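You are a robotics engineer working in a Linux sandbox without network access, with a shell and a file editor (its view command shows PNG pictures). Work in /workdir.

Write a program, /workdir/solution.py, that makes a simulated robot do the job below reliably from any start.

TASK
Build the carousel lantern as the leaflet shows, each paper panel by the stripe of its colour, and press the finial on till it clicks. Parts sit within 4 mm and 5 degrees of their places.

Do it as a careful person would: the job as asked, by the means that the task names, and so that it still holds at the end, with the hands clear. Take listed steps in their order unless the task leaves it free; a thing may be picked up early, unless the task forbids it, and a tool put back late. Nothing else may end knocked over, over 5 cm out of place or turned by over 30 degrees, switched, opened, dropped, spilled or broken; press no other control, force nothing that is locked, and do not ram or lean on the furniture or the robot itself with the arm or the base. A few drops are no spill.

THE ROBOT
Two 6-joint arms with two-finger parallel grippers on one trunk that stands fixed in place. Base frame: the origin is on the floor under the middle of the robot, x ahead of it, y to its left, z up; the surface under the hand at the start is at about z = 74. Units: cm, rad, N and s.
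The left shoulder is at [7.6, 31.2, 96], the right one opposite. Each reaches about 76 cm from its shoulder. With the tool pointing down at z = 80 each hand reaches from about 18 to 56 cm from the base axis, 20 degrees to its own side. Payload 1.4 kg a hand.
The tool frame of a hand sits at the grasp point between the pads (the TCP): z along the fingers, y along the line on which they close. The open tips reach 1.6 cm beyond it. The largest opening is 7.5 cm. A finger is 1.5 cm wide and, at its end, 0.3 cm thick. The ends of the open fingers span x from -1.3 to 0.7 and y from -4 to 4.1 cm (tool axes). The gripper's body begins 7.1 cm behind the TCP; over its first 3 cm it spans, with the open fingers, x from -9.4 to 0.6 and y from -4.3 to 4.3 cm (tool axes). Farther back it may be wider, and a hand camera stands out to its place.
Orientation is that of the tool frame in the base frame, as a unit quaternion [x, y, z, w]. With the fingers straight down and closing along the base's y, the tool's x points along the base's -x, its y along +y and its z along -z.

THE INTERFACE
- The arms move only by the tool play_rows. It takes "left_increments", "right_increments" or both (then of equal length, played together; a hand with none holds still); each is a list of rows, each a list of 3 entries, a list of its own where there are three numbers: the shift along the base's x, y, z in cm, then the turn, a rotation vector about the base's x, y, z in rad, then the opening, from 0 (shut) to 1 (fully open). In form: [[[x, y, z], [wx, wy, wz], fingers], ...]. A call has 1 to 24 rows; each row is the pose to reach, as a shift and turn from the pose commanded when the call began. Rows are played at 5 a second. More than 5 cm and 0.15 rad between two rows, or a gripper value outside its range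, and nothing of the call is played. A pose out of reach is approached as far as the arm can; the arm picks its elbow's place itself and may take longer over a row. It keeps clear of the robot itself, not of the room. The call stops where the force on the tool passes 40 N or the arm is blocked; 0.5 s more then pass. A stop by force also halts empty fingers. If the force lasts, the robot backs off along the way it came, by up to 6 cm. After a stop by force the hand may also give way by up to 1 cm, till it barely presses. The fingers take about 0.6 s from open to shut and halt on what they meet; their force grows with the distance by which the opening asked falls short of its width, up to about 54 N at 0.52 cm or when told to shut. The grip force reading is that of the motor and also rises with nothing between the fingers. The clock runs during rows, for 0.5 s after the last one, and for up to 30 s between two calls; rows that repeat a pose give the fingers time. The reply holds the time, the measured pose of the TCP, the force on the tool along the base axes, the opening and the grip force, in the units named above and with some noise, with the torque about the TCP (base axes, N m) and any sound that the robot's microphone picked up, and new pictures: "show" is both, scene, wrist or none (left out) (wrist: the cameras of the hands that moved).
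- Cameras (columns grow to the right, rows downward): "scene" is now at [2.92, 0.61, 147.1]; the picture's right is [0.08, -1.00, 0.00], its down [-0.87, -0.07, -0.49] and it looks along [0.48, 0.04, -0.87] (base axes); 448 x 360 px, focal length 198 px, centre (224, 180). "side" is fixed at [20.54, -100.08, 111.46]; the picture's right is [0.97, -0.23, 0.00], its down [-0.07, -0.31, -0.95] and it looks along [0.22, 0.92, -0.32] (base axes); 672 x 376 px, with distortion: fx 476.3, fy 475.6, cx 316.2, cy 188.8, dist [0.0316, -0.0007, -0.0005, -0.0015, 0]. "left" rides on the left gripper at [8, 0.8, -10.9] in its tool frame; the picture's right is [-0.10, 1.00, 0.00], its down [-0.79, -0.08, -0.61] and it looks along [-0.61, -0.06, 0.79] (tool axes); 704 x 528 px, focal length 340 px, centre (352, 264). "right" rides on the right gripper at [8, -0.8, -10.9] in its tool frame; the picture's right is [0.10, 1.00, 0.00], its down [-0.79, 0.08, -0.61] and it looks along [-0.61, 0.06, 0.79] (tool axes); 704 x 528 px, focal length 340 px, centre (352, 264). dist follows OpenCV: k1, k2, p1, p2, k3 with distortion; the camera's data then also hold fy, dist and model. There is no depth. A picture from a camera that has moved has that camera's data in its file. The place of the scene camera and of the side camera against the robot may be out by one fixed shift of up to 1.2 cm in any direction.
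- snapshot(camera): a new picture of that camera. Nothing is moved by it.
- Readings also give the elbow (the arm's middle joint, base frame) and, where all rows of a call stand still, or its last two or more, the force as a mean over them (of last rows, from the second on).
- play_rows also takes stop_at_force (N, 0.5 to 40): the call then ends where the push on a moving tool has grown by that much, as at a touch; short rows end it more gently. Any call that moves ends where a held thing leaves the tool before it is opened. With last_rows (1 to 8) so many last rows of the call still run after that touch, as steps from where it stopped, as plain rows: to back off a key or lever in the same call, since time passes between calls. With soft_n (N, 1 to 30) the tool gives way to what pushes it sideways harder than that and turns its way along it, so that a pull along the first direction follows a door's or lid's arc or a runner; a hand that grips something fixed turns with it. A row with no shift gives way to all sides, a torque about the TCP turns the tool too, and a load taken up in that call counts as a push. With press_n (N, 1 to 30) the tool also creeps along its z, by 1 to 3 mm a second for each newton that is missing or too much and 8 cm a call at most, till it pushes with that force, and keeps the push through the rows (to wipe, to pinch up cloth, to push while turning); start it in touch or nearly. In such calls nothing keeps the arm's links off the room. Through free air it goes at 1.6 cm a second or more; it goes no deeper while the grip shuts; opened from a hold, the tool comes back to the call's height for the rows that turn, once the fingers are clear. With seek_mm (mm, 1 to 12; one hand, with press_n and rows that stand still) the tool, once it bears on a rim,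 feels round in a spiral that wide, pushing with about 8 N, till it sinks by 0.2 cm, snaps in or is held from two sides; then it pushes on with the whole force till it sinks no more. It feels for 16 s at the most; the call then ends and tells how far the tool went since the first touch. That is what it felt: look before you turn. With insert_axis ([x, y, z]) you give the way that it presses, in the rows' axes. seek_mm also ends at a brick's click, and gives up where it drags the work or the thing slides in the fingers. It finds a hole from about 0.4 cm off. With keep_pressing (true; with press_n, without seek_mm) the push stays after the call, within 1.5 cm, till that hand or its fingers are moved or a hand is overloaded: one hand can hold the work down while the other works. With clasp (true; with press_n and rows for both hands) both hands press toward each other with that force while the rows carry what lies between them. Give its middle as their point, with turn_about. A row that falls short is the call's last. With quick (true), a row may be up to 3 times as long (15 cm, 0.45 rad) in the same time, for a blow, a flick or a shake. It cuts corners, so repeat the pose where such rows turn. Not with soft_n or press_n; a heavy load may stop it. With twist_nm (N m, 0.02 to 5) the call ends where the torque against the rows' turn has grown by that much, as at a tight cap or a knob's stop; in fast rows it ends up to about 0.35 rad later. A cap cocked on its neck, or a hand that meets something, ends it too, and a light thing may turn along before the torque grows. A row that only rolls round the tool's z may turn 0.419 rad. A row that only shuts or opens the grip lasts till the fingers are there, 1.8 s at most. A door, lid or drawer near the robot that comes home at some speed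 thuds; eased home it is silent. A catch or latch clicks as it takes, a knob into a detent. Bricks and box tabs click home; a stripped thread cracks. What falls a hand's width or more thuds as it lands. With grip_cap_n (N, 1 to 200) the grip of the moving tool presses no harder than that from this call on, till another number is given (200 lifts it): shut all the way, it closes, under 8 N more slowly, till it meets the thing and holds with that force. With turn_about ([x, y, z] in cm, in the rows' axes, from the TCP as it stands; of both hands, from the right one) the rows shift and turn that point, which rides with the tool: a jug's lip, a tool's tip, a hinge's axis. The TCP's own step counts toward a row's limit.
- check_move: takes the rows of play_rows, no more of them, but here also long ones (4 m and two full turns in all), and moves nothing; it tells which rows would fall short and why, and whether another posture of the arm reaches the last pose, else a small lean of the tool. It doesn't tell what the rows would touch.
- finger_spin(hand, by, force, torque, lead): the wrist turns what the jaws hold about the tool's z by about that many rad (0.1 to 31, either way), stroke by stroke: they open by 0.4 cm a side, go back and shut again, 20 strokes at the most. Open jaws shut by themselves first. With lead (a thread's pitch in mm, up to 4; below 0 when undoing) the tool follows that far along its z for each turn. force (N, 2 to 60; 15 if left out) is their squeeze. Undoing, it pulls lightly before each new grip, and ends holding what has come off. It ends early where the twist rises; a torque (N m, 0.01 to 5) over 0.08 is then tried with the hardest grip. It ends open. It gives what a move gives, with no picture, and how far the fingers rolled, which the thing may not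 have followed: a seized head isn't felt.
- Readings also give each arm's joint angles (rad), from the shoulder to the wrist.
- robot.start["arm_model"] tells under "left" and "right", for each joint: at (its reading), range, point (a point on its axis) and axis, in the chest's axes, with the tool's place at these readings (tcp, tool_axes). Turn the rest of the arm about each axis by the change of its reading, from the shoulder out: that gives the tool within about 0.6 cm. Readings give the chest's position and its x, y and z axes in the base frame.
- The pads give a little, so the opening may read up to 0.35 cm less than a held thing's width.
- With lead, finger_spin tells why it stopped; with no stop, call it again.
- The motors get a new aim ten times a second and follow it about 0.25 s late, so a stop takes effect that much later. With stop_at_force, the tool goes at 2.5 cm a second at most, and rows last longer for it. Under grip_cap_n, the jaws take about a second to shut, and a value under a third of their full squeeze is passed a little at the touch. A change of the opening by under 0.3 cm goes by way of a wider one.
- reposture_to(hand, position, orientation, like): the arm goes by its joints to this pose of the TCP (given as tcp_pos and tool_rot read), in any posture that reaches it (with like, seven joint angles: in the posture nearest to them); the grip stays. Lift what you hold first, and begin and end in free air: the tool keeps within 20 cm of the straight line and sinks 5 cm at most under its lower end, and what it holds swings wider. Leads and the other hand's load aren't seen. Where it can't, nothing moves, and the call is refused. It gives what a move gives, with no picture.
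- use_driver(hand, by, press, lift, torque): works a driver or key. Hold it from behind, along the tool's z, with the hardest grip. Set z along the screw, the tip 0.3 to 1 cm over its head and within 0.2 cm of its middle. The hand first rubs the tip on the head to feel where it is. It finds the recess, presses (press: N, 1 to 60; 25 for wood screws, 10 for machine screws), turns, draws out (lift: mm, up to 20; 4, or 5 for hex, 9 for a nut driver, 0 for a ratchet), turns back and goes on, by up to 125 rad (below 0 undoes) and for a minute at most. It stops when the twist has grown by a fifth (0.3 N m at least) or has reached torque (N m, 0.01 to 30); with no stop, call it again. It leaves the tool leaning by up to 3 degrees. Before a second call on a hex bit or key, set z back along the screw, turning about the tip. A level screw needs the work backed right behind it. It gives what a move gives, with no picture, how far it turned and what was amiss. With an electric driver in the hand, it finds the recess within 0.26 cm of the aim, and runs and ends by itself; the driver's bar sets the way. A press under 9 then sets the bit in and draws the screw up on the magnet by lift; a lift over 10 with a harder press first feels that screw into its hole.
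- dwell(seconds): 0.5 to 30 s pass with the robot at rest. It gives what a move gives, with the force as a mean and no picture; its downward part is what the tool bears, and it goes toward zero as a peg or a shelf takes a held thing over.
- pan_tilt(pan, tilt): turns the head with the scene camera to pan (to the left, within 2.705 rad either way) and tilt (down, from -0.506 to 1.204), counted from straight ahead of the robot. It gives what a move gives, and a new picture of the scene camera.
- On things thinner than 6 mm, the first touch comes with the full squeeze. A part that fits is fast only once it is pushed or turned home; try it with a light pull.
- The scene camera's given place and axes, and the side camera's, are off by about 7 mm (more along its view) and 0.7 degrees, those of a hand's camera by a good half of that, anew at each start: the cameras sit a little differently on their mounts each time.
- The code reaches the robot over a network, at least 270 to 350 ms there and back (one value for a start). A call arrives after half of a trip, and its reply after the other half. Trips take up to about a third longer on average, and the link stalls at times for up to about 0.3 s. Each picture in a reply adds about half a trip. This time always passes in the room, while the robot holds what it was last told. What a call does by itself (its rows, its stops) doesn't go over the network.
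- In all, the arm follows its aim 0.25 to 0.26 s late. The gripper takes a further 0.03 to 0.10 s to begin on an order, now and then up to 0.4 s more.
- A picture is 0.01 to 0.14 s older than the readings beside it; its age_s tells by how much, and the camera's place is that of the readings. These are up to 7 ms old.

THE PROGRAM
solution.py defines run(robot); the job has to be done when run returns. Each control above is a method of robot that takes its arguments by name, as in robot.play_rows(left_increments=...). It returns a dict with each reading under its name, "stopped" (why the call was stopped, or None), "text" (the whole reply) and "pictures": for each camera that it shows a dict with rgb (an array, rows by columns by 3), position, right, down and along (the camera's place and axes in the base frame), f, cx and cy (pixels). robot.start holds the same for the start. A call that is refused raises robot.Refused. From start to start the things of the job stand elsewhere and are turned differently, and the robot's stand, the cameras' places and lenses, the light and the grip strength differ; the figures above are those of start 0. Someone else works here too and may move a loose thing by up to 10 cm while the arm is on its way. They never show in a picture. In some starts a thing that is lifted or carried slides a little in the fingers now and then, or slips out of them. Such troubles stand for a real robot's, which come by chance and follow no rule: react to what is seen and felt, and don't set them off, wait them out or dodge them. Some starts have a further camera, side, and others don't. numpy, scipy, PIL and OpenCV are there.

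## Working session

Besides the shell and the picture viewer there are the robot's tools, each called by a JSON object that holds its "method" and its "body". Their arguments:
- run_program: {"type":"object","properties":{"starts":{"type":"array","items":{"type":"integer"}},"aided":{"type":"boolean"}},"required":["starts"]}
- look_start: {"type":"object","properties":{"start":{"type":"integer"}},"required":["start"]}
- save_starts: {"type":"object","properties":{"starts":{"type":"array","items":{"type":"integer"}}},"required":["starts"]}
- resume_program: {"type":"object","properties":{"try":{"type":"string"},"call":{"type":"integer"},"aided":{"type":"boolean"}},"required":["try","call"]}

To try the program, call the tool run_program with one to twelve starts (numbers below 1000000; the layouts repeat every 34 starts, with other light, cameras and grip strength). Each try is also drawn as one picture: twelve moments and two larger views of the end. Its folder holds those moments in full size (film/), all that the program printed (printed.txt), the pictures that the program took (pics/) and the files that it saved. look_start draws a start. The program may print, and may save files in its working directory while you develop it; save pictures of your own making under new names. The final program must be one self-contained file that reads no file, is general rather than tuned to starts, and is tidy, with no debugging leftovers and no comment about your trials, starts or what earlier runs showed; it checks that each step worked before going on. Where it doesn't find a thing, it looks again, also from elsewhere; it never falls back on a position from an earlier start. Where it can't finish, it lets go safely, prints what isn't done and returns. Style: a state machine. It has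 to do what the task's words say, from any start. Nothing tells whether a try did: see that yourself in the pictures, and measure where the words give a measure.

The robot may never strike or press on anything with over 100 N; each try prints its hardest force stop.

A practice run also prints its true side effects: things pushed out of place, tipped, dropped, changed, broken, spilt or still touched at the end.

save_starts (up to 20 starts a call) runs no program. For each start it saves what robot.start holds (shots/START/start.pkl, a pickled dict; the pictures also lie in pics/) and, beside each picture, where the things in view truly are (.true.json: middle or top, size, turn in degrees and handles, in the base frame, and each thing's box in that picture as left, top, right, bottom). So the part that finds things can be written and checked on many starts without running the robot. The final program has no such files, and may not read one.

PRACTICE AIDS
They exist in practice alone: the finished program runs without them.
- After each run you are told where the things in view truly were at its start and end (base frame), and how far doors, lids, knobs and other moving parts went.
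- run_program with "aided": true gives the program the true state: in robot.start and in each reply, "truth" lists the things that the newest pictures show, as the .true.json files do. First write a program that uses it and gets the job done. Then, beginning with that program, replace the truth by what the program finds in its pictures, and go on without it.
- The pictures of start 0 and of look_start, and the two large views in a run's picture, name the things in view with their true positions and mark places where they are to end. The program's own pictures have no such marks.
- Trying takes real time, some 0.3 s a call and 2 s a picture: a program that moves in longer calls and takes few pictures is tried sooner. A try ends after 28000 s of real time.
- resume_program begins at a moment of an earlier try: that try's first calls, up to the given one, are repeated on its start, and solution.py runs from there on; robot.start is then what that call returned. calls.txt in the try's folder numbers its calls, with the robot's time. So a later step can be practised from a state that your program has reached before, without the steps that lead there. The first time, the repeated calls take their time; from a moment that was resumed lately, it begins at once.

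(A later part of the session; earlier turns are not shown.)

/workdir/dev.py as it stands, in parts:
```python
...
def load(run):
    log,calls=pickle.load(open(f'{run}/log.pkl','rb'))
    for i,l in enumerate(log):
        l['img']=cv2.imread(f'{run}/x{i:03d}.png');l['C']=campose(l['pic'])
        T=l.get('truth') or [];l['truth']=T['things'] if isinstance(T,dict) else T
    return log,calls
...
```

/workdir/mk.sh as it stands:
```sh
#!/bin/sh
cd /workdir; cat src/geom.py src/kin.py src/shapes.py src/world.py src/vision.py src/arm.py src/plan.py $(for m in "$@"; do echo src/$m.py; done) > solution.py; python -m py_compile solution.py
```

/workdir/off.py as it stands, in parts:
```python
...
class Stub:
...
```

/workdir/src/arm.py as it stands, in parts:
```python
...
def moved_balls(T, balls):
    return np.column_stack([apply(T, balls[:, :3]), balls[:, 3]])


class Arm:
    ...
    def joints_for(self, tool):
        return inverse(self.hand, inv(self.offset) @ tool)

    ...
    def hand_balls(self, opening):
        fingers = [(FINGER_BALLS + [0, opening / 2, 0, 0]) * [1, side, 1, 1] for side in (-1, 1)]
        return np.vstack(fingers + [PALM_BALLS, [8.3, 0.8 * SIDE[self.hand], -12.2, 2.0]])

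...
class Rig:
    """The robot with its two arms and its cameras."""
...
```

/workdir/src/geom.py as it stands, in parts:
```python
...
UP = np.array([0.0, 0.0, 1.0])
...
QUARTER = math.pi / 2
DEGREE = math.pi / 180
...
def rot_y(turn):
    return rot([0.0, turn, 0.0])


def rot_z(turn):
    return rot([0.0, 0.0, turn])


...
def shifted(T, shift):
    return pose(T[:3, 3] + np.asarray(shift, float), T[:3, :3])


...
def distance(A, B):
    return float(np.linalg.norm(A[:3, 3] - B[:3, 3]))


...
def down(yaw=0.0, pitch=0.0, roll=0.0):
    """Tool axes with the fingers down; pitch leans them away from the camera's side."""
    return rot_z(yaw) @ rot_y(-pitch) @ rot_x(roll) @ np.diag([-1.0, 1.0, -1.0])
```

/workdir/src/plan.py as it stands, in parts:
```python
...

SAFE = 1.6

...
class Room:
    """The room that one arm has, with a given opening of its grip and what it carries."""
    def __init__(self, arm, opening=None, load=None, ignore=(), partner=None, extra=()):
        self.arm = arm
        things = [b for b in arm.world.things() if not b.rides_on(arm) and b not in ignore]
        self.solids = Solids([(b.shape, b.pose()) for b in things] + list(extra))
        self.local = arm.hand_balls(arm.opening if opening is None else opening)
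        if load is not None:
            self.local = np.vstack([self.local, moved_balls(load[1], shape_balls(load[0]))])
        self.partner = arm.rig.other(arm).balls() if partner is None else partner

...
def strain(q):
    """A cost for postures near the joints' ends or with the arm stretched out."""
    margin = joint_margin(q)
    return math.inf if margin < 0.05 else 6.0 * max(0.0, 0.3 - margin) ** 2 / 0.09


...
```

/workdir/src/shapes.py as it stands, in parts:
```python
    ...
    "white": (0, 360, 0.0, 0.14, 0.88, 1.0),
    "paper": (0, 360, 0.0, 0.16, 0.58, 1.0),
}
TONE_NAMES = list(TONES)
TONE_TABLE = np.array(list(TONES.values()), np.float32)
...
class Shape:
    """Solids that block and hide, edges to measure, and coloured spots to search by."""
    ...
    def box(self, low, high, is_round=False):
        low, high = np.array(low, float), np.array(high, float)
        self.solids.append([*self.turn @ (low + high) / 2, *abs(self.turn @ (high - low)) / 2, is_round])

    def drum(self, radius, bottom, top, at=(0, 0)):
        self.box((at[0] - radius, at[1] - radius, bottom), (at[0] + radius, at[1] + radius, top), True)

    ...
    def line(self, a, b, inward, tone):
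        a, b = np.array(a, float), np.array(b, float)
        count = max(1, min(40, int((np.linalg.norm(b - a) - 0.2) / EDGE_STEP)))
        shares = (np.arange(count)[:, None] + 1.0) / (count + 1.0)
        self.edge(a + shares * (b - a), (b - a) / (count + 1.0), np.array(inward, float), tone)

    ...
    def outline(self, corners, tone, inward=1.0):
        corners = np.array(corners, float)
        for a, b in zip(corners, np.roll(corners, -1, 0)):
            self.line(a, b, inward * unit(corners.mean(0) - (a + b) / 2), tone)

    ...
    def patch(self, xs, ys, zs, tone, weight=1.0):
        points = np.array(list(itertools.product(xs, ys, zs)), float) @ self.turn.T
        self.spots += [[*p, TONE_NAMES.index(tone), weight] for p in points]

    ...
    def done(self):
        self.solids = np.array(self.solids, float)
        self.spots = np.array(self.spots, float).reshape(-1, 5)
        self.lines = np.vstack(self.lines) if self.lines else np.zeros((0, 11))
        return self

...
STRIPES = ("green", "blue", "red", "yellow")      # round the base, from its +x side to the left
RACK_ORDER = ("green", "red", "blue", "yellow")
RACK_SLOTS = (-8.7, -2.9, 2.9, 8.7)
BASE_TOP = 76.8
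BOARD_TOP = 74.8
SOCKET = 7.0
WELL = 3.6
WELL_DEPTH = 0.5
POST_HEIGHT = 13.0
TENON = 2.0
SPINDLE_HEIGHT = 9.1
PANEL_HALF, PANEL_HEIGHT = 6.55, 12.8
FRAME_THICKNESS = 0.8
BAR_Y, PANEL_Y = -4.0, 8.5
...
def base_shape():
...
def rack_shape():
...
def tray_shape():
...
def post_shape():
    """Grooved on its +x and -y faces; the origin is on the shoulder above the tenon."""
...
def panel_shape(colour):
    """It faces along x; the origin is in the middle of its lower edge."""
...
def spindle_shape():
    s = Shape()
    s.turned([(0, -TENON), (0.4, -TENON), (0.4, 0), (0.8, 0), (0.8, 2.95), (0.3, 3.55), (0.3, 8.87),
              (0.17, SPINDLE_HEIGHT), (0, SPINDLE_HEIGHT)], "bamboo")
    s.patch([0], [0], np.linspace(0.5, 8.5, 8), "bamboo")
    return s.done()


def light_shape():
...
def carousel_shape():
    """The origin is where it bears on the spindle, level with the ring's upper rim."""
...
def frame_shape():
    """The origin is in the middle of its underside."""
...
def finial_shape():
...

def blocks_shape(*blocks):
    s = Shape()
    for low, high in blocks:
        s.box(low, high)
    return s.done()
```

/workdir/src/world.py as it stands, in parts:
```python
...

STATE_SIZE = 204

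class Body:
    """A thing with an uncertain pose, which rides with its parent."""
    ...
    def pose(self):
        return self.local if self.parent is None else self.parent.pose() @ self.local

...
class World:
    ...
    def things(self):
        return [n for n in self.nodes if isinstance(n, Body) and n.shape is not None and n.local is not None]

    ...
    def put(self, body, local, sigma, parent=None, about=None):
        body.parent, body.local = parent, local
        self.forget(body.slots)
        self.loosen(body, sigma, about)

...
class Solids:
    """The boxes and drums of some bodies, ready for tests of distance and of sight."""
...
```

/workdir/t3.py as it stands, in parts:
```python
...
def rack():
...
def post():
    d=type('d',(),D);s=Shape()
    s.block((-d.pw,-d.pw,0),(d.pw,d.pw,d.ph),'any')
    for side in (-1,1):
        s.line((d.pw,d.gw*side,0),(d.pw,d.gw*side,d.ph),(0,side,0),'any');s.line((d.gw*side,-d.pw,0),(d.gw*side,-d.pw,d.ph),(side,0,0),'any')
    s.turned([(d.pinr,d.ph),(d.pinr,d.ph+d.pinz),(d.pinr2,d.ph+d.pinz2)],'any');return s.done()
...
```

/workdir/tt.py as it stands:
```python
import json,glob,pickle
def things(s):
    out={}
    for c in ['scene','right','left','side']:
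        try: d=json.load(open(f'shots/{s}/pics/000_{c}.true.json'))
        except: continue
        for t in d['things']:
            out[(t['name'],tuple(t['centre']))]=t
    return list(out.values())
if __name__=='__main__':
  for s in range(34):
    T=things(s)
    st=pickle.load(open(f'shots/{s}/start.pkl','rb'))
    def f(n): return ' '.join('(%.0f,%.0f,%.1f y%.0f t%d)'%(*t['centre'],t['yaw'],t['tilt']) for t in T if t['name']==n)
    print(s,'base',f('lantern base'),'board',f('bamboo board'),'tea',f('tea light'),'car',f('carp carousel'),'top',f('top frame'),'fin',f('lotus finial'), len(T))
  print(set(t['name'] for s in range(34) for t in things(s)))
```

View /workdir/v/a.png

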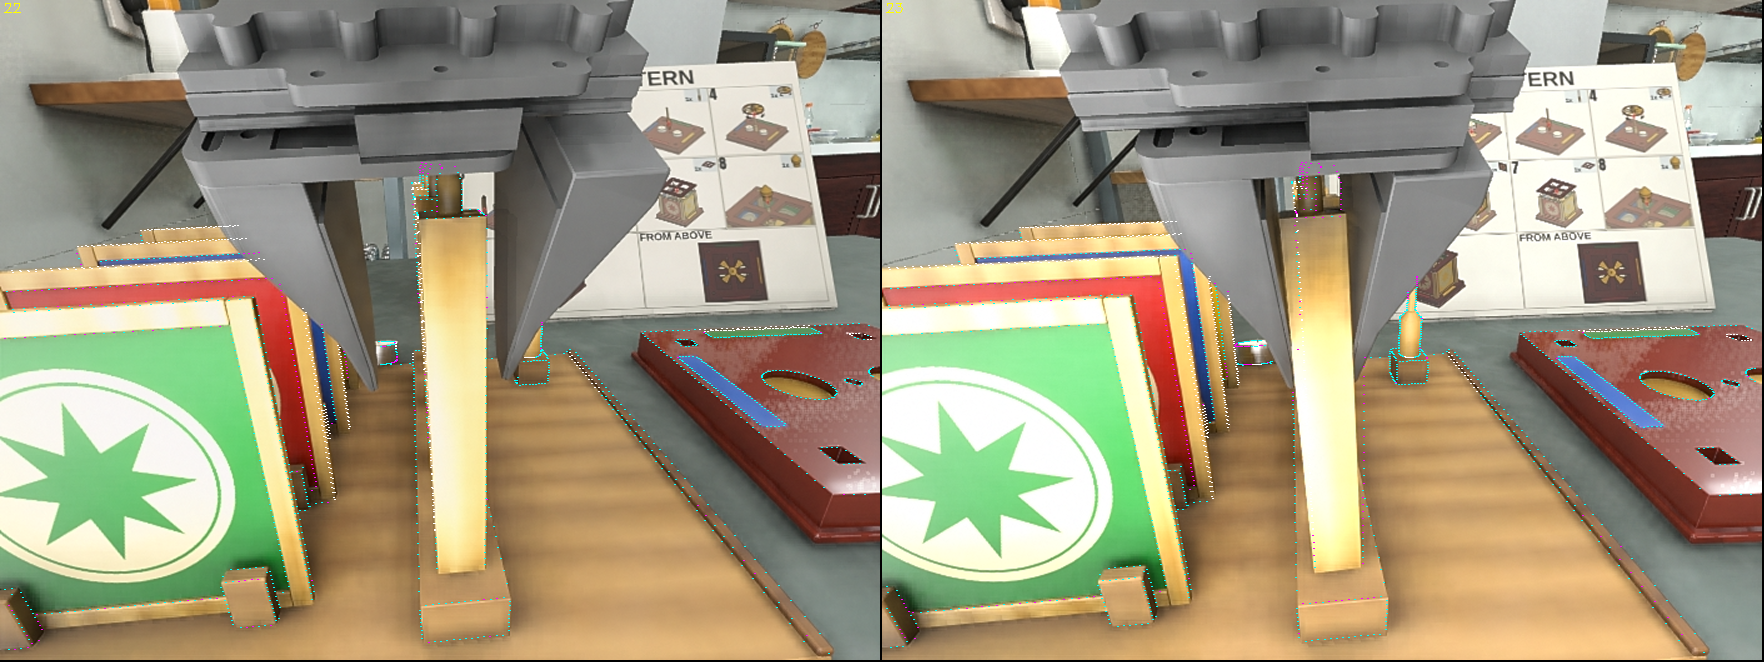

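View /workdir/v/b.png

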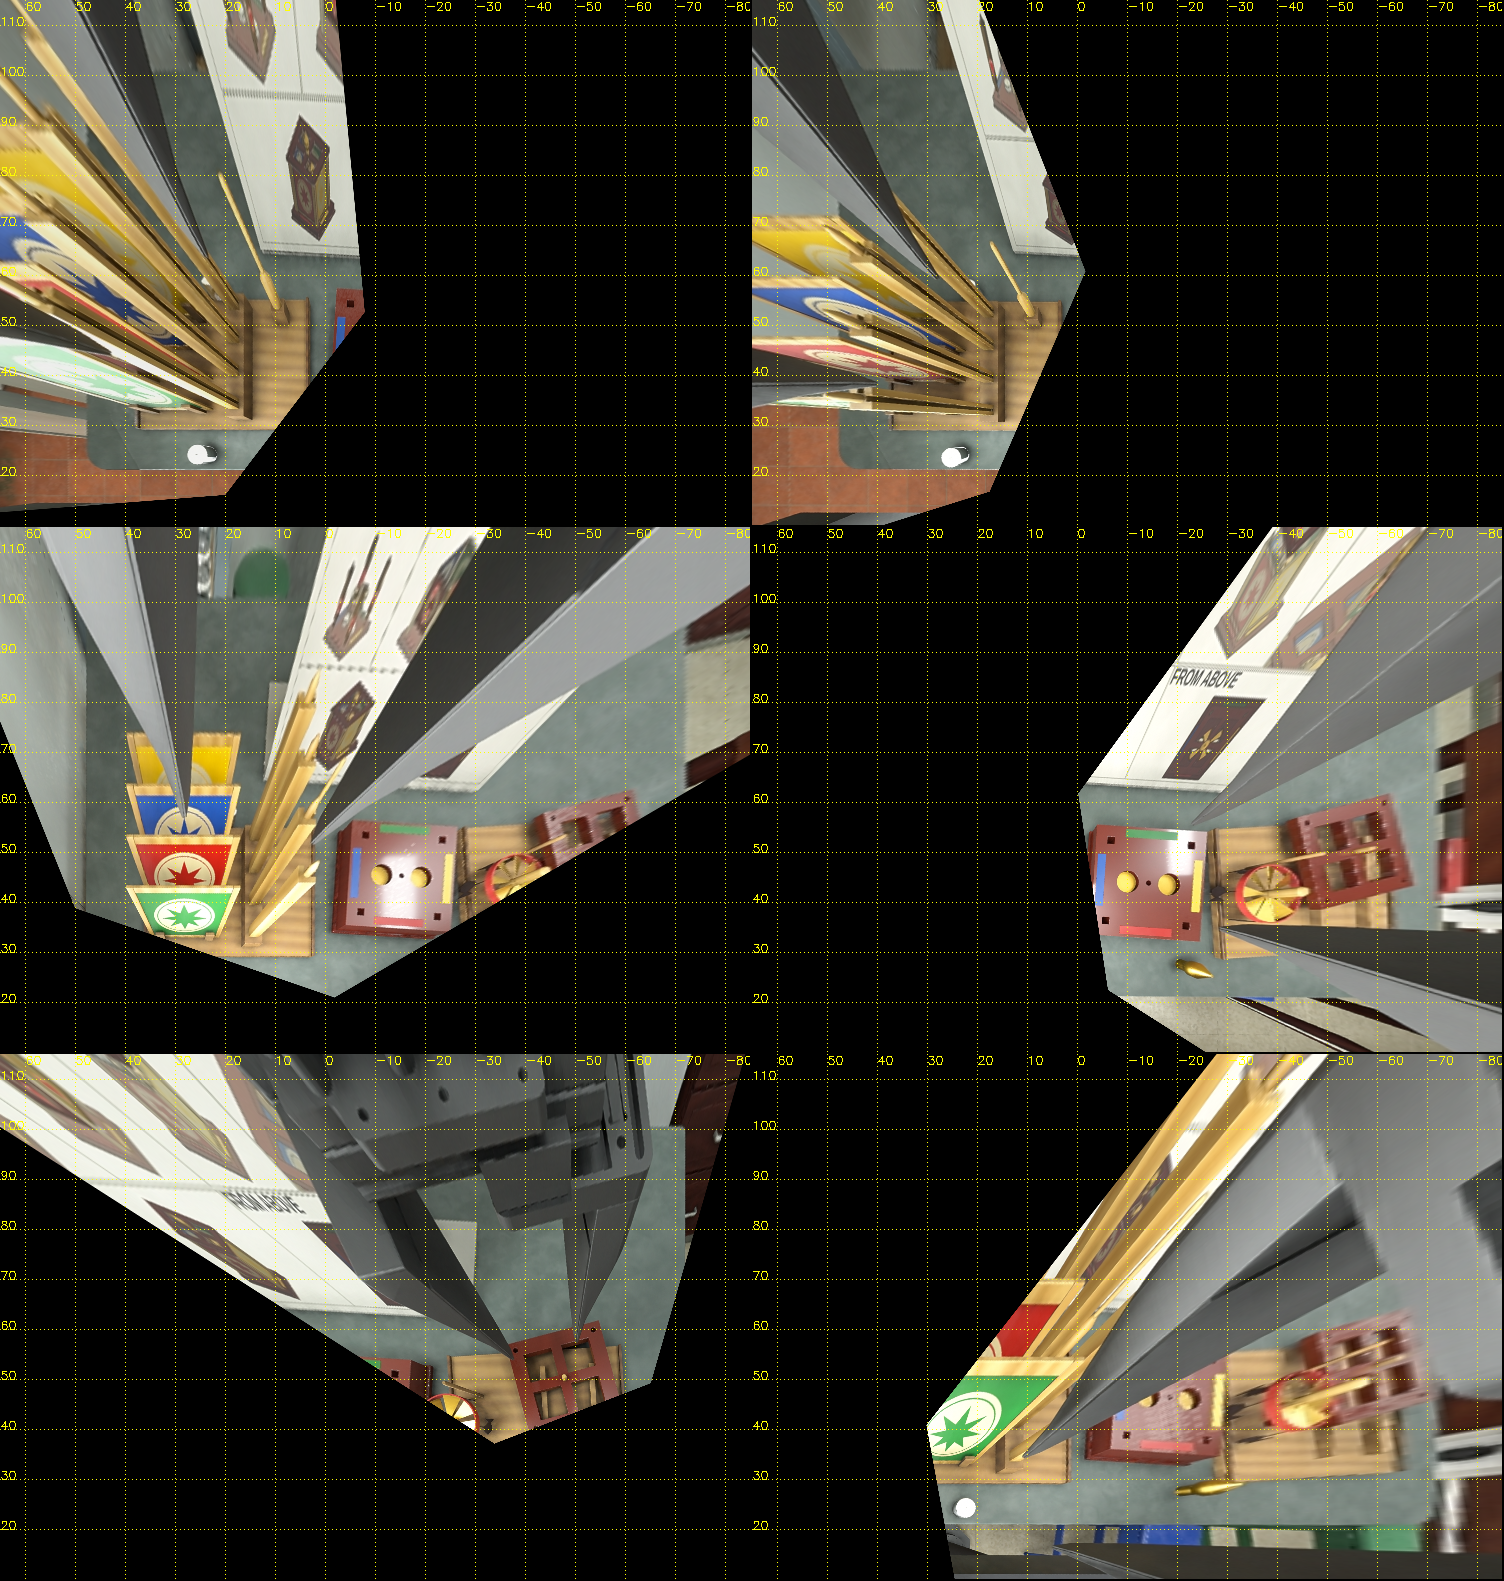

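```bash
cd /workdir && python - <<'E'
s=open('src/shapes.py').read()
a=s.index("def blocks_shape")
s=s[:a]+'''def table_shape():
    """The table, by the middle of its top, with the wall and the shelf at its left end."""
    s = Shape()
    s.box((-40, -60, -10), (40, 60, 0))
    s.box((-33, 60.5, -10), (60, 70, 80))
    s.box((2, 46, 21), (60, 61, 70))
    for side in (-1, 1):
        s.line((40 * side, -54, 0), (40 * side, 54, 0), (-side, 0, 0), "slate")
        s.line((-34, 60 * side, 0), (34, 60 * side, 0), (0, -side, 0), "slate")
        for inset, weight in ((2.0, 1.0), (-2.0, -1.0)):
            s.patch([side * (40 - inset)], np.linspace(-54, 54, 15), [0], "slate", weight)
            s.patch(np.linspace(-34, 34, 15), [side * (60 - inset)], [0], "slate", weight)
    return s.done()


def leaflet_shape():
    """The sheet on its stand, by the middle of its lower edge; its z runs up the sheet."""
    s = Shape()
    s.box((0, -21, 0), (1, 21, 31))
    s.outline([(0, -21, 0), (0, 21, 0), (0, 21, 31), (0, -21, 31)], "paper")
    for inset, weight in ((1.0, 1.0), (-1.5, -1.0)):
        s.patch([0], np.linspace(-19, 19, 12), [inset, 31 - inset], "paper", weight)
        s.patch([0], [inset - 21, 21 - inset], np.linspace(2, 29, 9), "paper", weight)
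    return s.done()


def trunk_shape():
    s = Shape()
    s.box((-9, -46, 80), (16, 46, 86.6))
    s.box((-3, -3, 86), (3, 3, 150))
    for y in (-30, 30):
        s.drum(4.5, 86, 100, (6, y))
    return s.done()
'''
s=s.replace('''    "paper": (0, 360, 0.0, 0.16, 0.58, 1.0),
''','''    "paper": (0, 360, 0.0, 0.16, 0.58, 1.0),
    "slate": (165, 50, 0.05, 0.33, 0.15, 0.62),
''')
open('src/shapes.py','w').write(s)
s=open('src/plan.py').read()
s=s.replace("SAFE = 1.6","SAFE = 1.3")
s=s.replace("""        self.local = arm.hand_balls(arm.opening if opening is None else opening)
""","""        self.local = arm.hand_balls(arm.opening if opening is None else opening)
        self.local[:, 3] += np.clip(-0.07 * self.local[:, 2], 0.0, 0.5)
""")
open('src/plan.py','w').write(s)
s=open('src/world.py').read().replace("STATE_SIZE = 204","STATE_SIZE = 210");open('src/world.py','w').write(s)
E
cat > src/parts.py <<'E'


# ---------------------------------------------------------------- the parts, and how they may be held

BACK_OFF = 4.0
NOBODY = np.zeros((0, 4))


class Grip:
    """A tool pose in a part's frame that puts the pads, this far beyond the TCP, on a point."""

    def __init__(self, point, yaw, pitch, depth, cost=0.0):
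        R = down(yaw * DEGREE, pitch * DEGREE)
        self.pose, self.cost = pose(np.array(point, float) - depth * R[:, 2], R), cost


class Part(Body):
    """A piece of the lantern. It goes `entry` deep into its place and must be lifted by `lift` to come free."""

    sides, width, spare, force = 24, 1.0, 2.4, 35
    lift, entry = 2.0, 1.0

    def __init__(self, kit, name, shape):
        super().__init__(kit.world, name, shape)
        self.kit = kit
        self.turns = [pose(turn=rot_z(2 * math.pi * k / self.sides)) for k in range(self.sides)]
        body = Solids([(shape, np.eye(4))])
        hand = kit.rig.arms[0].hand_balls(self.width + self.spare)
        self.grips = [g for g in self.ways_to_hold() if body.gap(moved_balls(g.pose, hand)) > 0.25]

    def ways_to_hold(self):
        raise NotImplementedError

    def places(self):
        """The poses in which the part may end."""
        raise NotImplementedError


class Light(Part):
    width, spare, force, entry = 3.6, 2.0, 25, WELL_DEPTH

    def ways_to_hold(self):
        return [Grip((0, 0, 1.15 + 0.004 * pitch), 0, pitch, 1.2, abs(pitch - 20) / 20) for pitch in (0, 15, 28, 38, 46)]

    def places(self):
        wells = [self.kit.base.pose() @ pose((0, y, -WELL_DEPTH)) for y in (-WELL, WELL)]
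        others = [light.pose() for light in self.kit.lights if light is not self and light.local is not None]
        return [well for well in wells if all(distance(well, T) > 2.5 for T in others)]


class Spindle(Part):
    width, lift, entry = 1.6, TENON + 1.0, TENON

    def ways_to_hold(self):
        return [Grip((0, 0, 1.9), 0, pitch, 0.6, abs(pitch - 28) / 20) for pitch in (15, 28, 38, 46)]

    def places(self):
        return [self.kit.base.pose()]


class Carousel(Part):
    width, lift, entry = 1.4, 4.5, 2.0

    def ways_to_hold(self):
        return [Grip((0, 0, 1.3), 0, pitch, 0.9, abs(pitch - 15) / 20) for pitch in (0, 15, 28, 38, 46)]

    def places(self):
        return [self.kit.base.pose() @ pose((0, 0, SPINDLE_HEIGHT))]


class Post(Part):
    sides, width, spare, lift, entry = 1, 1.8, 2.0, TENON + 1.0, TENON

    def ways_to_hold(self):
        return [Grip((0, 0, z), yaw, pitch, 0.3, z / 5 + abs(pitch - 28) / 25) for yaw in (0, 90, 180, 270)
                for z in (4, 6.5, 9, 11.5) for pitch in (-30, -15, 0, 15, 28, 40, 52, 65)]

    def places(self):
        sockets = [self.kit.base.pose() @ pose(turn=rot_z(k * QUARTER)) @ pose((-SOCKET, SOCKET, 0)) for k in range(4)]
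        return [T for T in sockets if all(distance(T, post.pose()) > 2.5 for post in self.kit.posts if post is not self)]


class Panel(Part):
    sides, width, spare, lift, entry = 2, 0.35, 2.4, 3.6, POST_HEIGHT

    def ways_to_hold(self):
        return [Grip((0, y, PANEL_HEIGHT - 0.7), 90, pitch, 0.8, abs(y) / 4 + abs(pitch - 15) / 40)
                for y in (-4.5, -2.2, 0, 2.2, 4.5) for pitch in (-45, -30, -15, 0, 15, 30, 45, 55, 65, 75)]

    def places(self):
        side = STRIPES.index(self.name) * QUARTER
        return [self.kit.base.pose() @ pose(turn=rot_z(side)) @ pose((SOCKET, 0, 0))]


class Frame(Part):
    sides, width, spare, force, lift, entry = 4, 1.8, 2.4, 54, 2.5, 1.3

    def ways_to_hold(self):
        return [Grip((x, 0, 0.62 + 0.003 * pitch), 0, pitch, 1.25, abs(pitch - 10) / 20)
                for x in (-3.1, 2.4) for pitch in (0, 12, 24, 36)]

    def places(self):
        return [self.kit.base.pose() @ pose((0, 0, POST_HEIGHT))]


class Finial(Part):
    width, spare, force, entry = 2.8, 2.0, 54, 1.0

    def ways_to_hold(self):
        return [Grip((0, 0, 2.05), 0, pitch, 0.8, abs(pitch - 10) / 20) for pitch in range(-75, 91, 15)]

    def places(self):
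        return [self.kit.base.pose() @ pose((0, 0, POST_HEIGHT + FRAME_THICKNESS))]


class Kit:
    """All things on the table."""

    def __init__(self, rig):
        self.rig, self.world = rig, rig.world
        self.trunk = Body(self.world, "trunk", trunk_shape())
        self.world.put(self.trunk, np.eye(4), np.zeros(6))
        self.table = Body(self.world, "table", table_shape())
        self.leaflet = Body(self.world, "leaflet", leaflet_shape())
        self.base = Body(self.world, "base", base_shape())
        self.rack = Body(self.world, "rack", rack_shape())
        self.tray = Body(self.world, "tray", tray_shape())
        self.lights = [Light(self, "tea light %d" % k, light_shape()) for k in (1, 2)]
        self.spindle = Spindle(self, "spindle", spindle_shape())
        self.carousel = Carousel(self, "carousel", carousel_shape())
        self.posts = [Post(self, "post %d" % k, post_shape()) for k in (1, 2, 3, 4)]
        self.panels = [Panel(self, colour, panel_shape(colour)) for colour in STRIPES]
        self.frame = Frame(self, "frame", frame_shape())
        self.finial = Finial(self, "finial", finial_shape())


# ---------------------------------------------------------------- choosing hands and grips

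def effort(room, *tools):
    """A cost for having the tool at all these poses; infinite where it cannot be."""
    joints = [room.arm.joints_for(T) for T in tools]
    cost = max(strain(q) for q in joints)
    for q in joints if cost < math.inf else ():
        gap = room.gap(q)
        if gap < 0.05:
            return math.inf
        cost += 1.5 * max(0.0, 0.8 - gap)
    return cost


def backed_off(tool, by=BACK_OFF):
    return tool @ pose((0, 0, -by))


def picks(arm, part):
    """For each grip that the arm can take the part with: its cost and the tool's pose in the part's frame."""
    room = Room(arm, part.width + part.spare, ignore=[part], partner=NOBODY)
    found = {}
    for grip in part.grips:
        for turn in part.turns:
            tool = part.pose() @ turn @ grip.pose
            cost = effort(room, tool, backed_off(tool), shifted(tool, part.lift * UP))
            if cost < math.inf:
                found.setdefault(grip, []).append((cost + grip.cost, turn @ grip.pose))
    return found


def placings(arm, part, holds, places):
    """For each way of holding: the least cost of putting the part in one of these places, and its pose there."""
    room = Room(arm, part.width + part.spare / 2, ignore=[part], partner=NOBODY)
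    found = []
    for hold in holds:
        options = []
        for goal in (place @ turn for place in places for turn in part.turns):
            tool = goal @ hold
            options.append((effort(room, tool, backed_off(tool, 2.5), shifted(tool, (part.entry + 1.8) * UP)), goal))
        found.append(min(options, key=lambda option: option[0]))
    return found
E
cat > src/truth.py <<'E'

def kit_from_truth(rig,things):
    kit=Kit(rig);w=rig.world;g=lambda n:[t for t in things if t['name']==n];flat=[.1,.1,.005,1e-4,1e-4,.01]
    P=lambda t,z,dy=90:pose([*t['centre'][:2],z],rot_z((t['yaw']+dy)*DEGREE))
    w.put(kit.base,P(g('lantern base')[0],BASE_TOP),flat)
    ps=sorted(g('grooved post'),key=lambda t:t['centre'][0]);sp=g('bamboo spindle')[0];R=P(ps[0],BOARD_TOP);R=P(dict(sp,yaw=ps[0]['yaw']),BOARD_TOP)@pose([-8.7,11.5,0]);w.put(kit.rack,R,flat)
    tx,ty=round((R[0,3]-1.5)/5)*5+21,round((R[1,3]+.5)/5)*5-32
    w.put(kit.table,pose([tx,ty,74]),[.3,.3,0,0,0,.003]);w.put(kit.leaflet,pose([tx+2,ty+3,74],rot_y(.49)),[1,1,0,0,0,.03])
    for k,x in enumerate(RACK_SLOTS):
        w.put(kit.posts[k],pose([x,BAR_Y,2.05]),[.04,.04,.03,.004,.004,.02],kit.rack)
        w.put(kit.panels[STRIPES.index(RACK_ORDER[k])],pose([x,8.5,0]),[.08,.1,.02,.002,.03,.01],kit.rack)
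    w.put(kit.spindle,pose([8.7,-11.5,2.1]),[.04,.04,.05,.005,.005,.001],kit.rack)
    for b,t in zip(kit.lights,g('tea light')): w.put(b,P(t,t['centre'][2]-.9),[.2,.2,.1,.003+t['tilt']*.012,.003+t['tilt']*.012,.001])
    for t in g('carp carousel'): w.put(kit.carousel,P(t,t['centre'][2]+.67),[.2,.2,.3,.06,.06,.001])
    for t in g('top frame'): w.put(kit.frame,P(t,t['centre'][2]-.9),[.2,.2,.2,.04,.04,.02])
    for t in g('lotus finial'): w.put(kit.finial,P(t,t['centre'][2]-2) if t['tilt']<45 else pose(t['centre'],rot_z(t['yaw']*DEGREE)@rot_y(1.4))@pose([0,0,-2]),[.2,.2,.1,.005,.005,.001])
    tr=[t for t in g('bamboo board') if t['centre'][1]<0];w.put(kit.tray,P(tr[0],BOARD_TOP) if tr else pose([tx-19.5,ty-31,BOARD_TOP]),[.5,.5,.01,1e-4,1e-4,.03])
    return kit
E
cat > t10.py <<'E'
import tt
exec(open('off.py').read())
for m in 'plan parts truth'.split(): exec(open(f'src/{m}.py').read())
def options(part,places):
    P={a:picks(a,part) for a in part.kit.rig.arms};out=[];bp={};bq={}
    for a in P:
        Q=placings(a,part,[g.pose for g in part.grips],places)
        d=[(min(c for c,_ in P[a][g])+c,g,goal) for g,(c,goal) in zip(part.grips,Q) if g in P[a]]
        bp[a.hand[0]]=min([c for v in P[a].values() for c,_ in v]+[math.inf]);bq[a.hand[0]]=min(c+g.cost for g,(c,_) in zip(part.grips,Q))
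        if d: c,g,goal=min(d,key=lambda x:x[0]);out.append((c,a.hand[0],goal))
    c,h,goal=min(out+[(math.inf,'',None)],key=lambda x:x[0])
    if c<9: return '%s%.0f'%(h,c)
    pk,pl=min(bp.values()),min(bq.values())
    return '[%s%s%s]'%('%s%.0f '%(h,c) if c<math.inf else '','NOPICK ' if pk==math.inf else 'p%.0f '%pk,'NOPLACE' if pl==math.inf else 'q%.0f'%pl)
for s in map(int,sys.argv[1:]):
    t0=time.time();rig=Rig(Stub(pickle.load(open(f'shots/{s}/start.pkl','rb'))));kit=kit_from_truth(rig,tt.things(s));w=rig.world;out=[]
    parts=kit.lights+[kit.spindle,kit.carousel]+kit.posts+sorted(kit.panels,key=lambda p:p.pose()[0,3])+[kit.frame,kit.finial]
    for p in parts:
        pl=p.places()
        if isinstance(p,Post): pl=[max(pl,key=lambda T:T[0,3]-.5*T[1,3])]
        out.append(p.name[:2]+':'+options(p,pl));p.parent=None;p.local=pl[0]
    print(s,kit.base.pose()[:2,3].round(),kit.rack.pose()[:2,3].round(),' '.join(out),'%.0fs'%(time.time()-t0),flush=True)
E
export OMP_NUM_THREADS=1; (python t10.py $(seq 0 16) > /tmp/a.txt &  python t10.py $(seq 17 33) > /tmp/b.txt; wait); cat /tmp/a.txt /tmp/b.txt
```

```text
0 [ 43. -11.] [42. 20.] te:[NOPICK q1] te:r2 sp:l0 ca:r0 po:[p1 q1] po:l2 po:r2 po:l1 gr:r1 re:r1 bl:l2 ye:[p1 q0] fr:r0 fi:r0 9s
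1 [45. -6.] [46. 24.] te:r2 te:r1 sp:l0 ca:r0 po:[p1 q1] po:r3 po:l2 po:l1 gr:r4 re:l4 bl:l3 ye:[NOPICK q0] fr:r0 fi:r0 9s
2 [42. -3.] [42. 30.] te:l1 te:l1 sp:l0 ca:r0 po:[p1 q1] po:l1 po:l2 po:l1 gr:l1 re:l5 bl:l2 ye:l1 fr:r0 fi:r0 8s
3 [32. -2.] [42. 30.] te:l2 te:l1 sp:l0 ca:r0 po:l4 po:l1 po:l2 po:l1 gr:l1 re:l0 bl:l0 ye:l1 fr:r0 fi:r0 8s
4 [46. -0.] [46. 30.] te:l1 te:l2 sp:l0 ca:r1 po:[p1 q1] po:l3 po:l2 po:l1 gr:l1 re:[p0 q1] bl:l2 ye:l4 fr:r1 fi:r1 7s
5 [49. -3.] [46. 30.] te:l2 te:r2 sp:l0 ca:r1 po:[p1 q1] po:r3 po:l2 po:l1 gr:[p0 q3] re:l1 bl:l1 ye:[p3 q1] fr:r1 fi:r1 7s
6 [42. -4.] [46. 24.] te:l4 te:[NOPICK q1] sp:l0 ca:r0 po:[p1 q1] po:l1 po:l2 po:l1 gr:l1 re:l8 bl:l8 ye:[NOPICK q0] fr:r0 fi:r0 7s
7 [ 46. -18.] [46. 14.] te:r1 te:l2 sp:r1 ca:r0 po:r4 po:r2 po:r2 po:l1 gr:r6 re:r2 bl:l4 ye:[p4 q0] fr:r1 fi:r0 7s
8 [ 52. -10.] [52. 20.] te:l4 te:r1 sp:l1 ca:r1 po:[p1 q1] po:r3 po:r4 po:l1 gr:[p0 NOPLACE] re:[p0 q1] bl:[p5 q1] ye:[NOPICK q1] fr:r1 fi:r1 6s
9 [36. -8.] [42. 24.] te:l2 te:[NOPICK q1] sp:l0 ca:r0 po:[p1 q1] po:l1 po:l2 po:l1 gr:r3 re:l0 bl:[p0 q1] ye:l2 fr:r0 fi:r0 8s
10 [ 48. -10.] [46. 20.] te:r1 te:l2 sp:l1 ca:r0 po:[p1 q1] po:r3 po:r3 po:l1 gr:[p0 NOPLACE] re:r3 bl:l6 ye:[NOPICK q0] fr:r0 fi:r1 5s
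11 [ 43. -10.] [42. 20.] te:l4 te:[NOPICK q1] sp:l0 ca:r0 po:[p1 q1] po:l2 po:r2 po:l1 gr:r1 re:r1 bl:l2 ye:[p1 q0] fr:r0 fi:r0 5s
12 [40. -2.] [46. 30.] te:l1 te:l2 sp:l0 ca:r0 po:[p1 q1] po:l1 po:l2 po:l1 gr:l0 re:l2 bl:l2 ye:l4 fr:r0 fi:r0 5s
13 [45. -3.] [52. 30.] te:r3 te:l3 sp:l0 ca:r0 po:[p1 q1] po:l3 po:l3 po:l1 gr:[p0 q1] re:l1 bl:l3 ye:[NOPICK q0] fr:r1 fi:r1 3s
14 [50. -2.] [47. 30.] te:[NOPICK q1] te:r1 sp:l0 ca:r1 po:[p1 q1] po:l2 po:l5 po:l1 gr:l1 re:l7 bl:l3 ye:l3 fr:r1 fi:r1 3s
15 [50. -6.] [46. 24.] te:r1 te:r1 sp:l0 ca:r1 po:[p1 q1] po:r3 po:l4 po:l1 gr:[p0 NOPLACE] re:l2 bl:l3 ye:[NOPICK q0] fr:r1 fi:r1 4s
16 [34.  3.] [42. 34.] te:r1 te:l1 sp:l0 ca:r0 po:l2 po:l1 po:l2 po:l1 gr:l0 re:l1 bl:l1 ye:l0 fr:r0 fi:r0 5s
17 [ 40. -12.] [46. 20.] te:r1 te:r1 sp:l0 ca:r0 po:r3 po:l1 po:[p1 q1] po:l1 gr:r1 re:r3 bl:l8 ye:[NOPICK q1] fr:r0 fi:r0 8s
18 [49. -8.] [46. 24.] te:r1 te:r1 sp:l1 ca:r0 po:[p1 q1] po:r3 po:l3 po:l1 gr:r4 re:l5 bl:l3 ye:[NOPICK q0] fr:r1 fi:r3 9s
19 [ 41. -14.] [46. 19.] te:[l9 p4 q1] te:l5 sp:l0 ca:r0 po:r6 po:l2 po:r2 po:l1 gr:r1 re:l1 bl:[p0 q1] ye:l2 fr:r0 fi:r0 7s
20 [ 44. -14.] [42. 20.] te:r1 te:l2 sp:l1 ca:r0 po:r5 po:l2 po:r2 po:l1 gr:r2 re:r1 bl:r4 ye:[p1 q0] fr:r0 fi:r0 7s
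21 [33. -2.] [36. 30.] te:[NOPICK q1] te:l2 sp:l0 ca:r0 po:l3 po:l2 po:l1 po:l1 gr:l0 re:l0 bl:l1 ye:l6 fr:r0 fi:r1 8s
22 [49. -5.] [46. 24.] te:l2 te:[NOPICK q1] sp:l0 ca:r1 po:[p1 q1] po:r3 po:l5 po:l1 gr:[p0 q7] re:l2 bl:l3 ye:[NOPICK q0] fr:r2 fi:r1 7s
23 [42. -0.] [42. 30.] te:l2 te:l2 sp:l0 ca:r0 po:[p1 q1] po:l1 po:l2 po:l1 gr:l2 re:l0 bl:l0 ye:l3 fr:r0 fi:[NOPICK q1] 9s
24 [ 53. -17.] [52. 14.] te:[NOPICK q1] te:l3 sp:r1 ca:r0 po:[p1 q1] po:r3 po:r2 po:l2 gr:[p0 NOPLACE] re:r4 bl:[p3 q1] ye:[NOPICK q0] fr:r1 fi:r1 6s
25 [44. -8.] [42. 24.] te:l2 te:l1 sp:l0 ca:r0 po:[p1 q1] po:l1 po:r5 po:l1 gr:r5 re:l2 bl:l2 ye:[p0 q0] fr:r0 fi:r0 6s
26 [48. -4.] [52. 30.] te:r1 te:[NOPICK q1] sp:l0 ca:r0 po:[p1 q1] po:l2 po:l3 po:l1 gr:[p0 q4] re:l1 bl:l3 ye:[NOPICK q0] fr:r1 fi:r1 7s
27 [ 33. -10.] [42. 20.] te:l3 te:l2 sp:l0 ca:r0 po:r6 po:l1 po:r2 po:l1 gr:r1 re:l2 bl:l3 ye:l2 fr:r0 fi:r1 7s
28 [ 45. -12.] [46. 20.] te:[NOPICK q1] te:r1 sp:l1 ca:r0 po:[p1 q1] po:r2 po:r4 po:l1 gr:r1 re:[p0 q5] bl:[p0 q0] ye:[NOPICK q0] fr:r0 fi:r0 4s
29 [ 47. -16.] [46. 14.] te:[NOPICK q1] te:r1 sp:r1 ca:r0 po:r6 po:r2 po:r2 po:l1 gr:r3 re:r1 bl:l3 ye:[p4 q0] fr:r0 fi:r0 4s
30 [55. -3.] [52. 30.] te:r2 te:l2 sp:l1 ca:r1 po:[p1 q2] po:l9 po:l4 po:l1 gr:[p0 NOPLACE] re:l4 bl:l4 ye:[NOPICK q1] fr:r2 fi:l2 3s
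31 [49. -7.] [46. 24.] te:r1 te:l2 sp:l1 ca:r0 po:[p1 q1] po:r3 po:l4 po:l1 gr:r4 re:[p0 NOPLACE] bl:[p0 q0] ye:[NOPICK q1] fr:r1 fi:r1 4s
32 [ 42. -10.] [42. 20.] te:r2 te:l2 sp:l0 ca:r0 po:r6 po:l2 po:r2 po:l1 gr:r2 re:r1 bl:l2 ye:[p1 q0] fr:r0 fi:r0 4s
33 [44. -6.] [46. 24.] te:l6 te:l1 sp:l0 ca:r0 po:[p1 q1] po:l1 po:l4 po:l1 gr:[p0 q1] re:l1 bl:l2 ye:[NOPICK q0] fr:r0 fi:r0 4s
```

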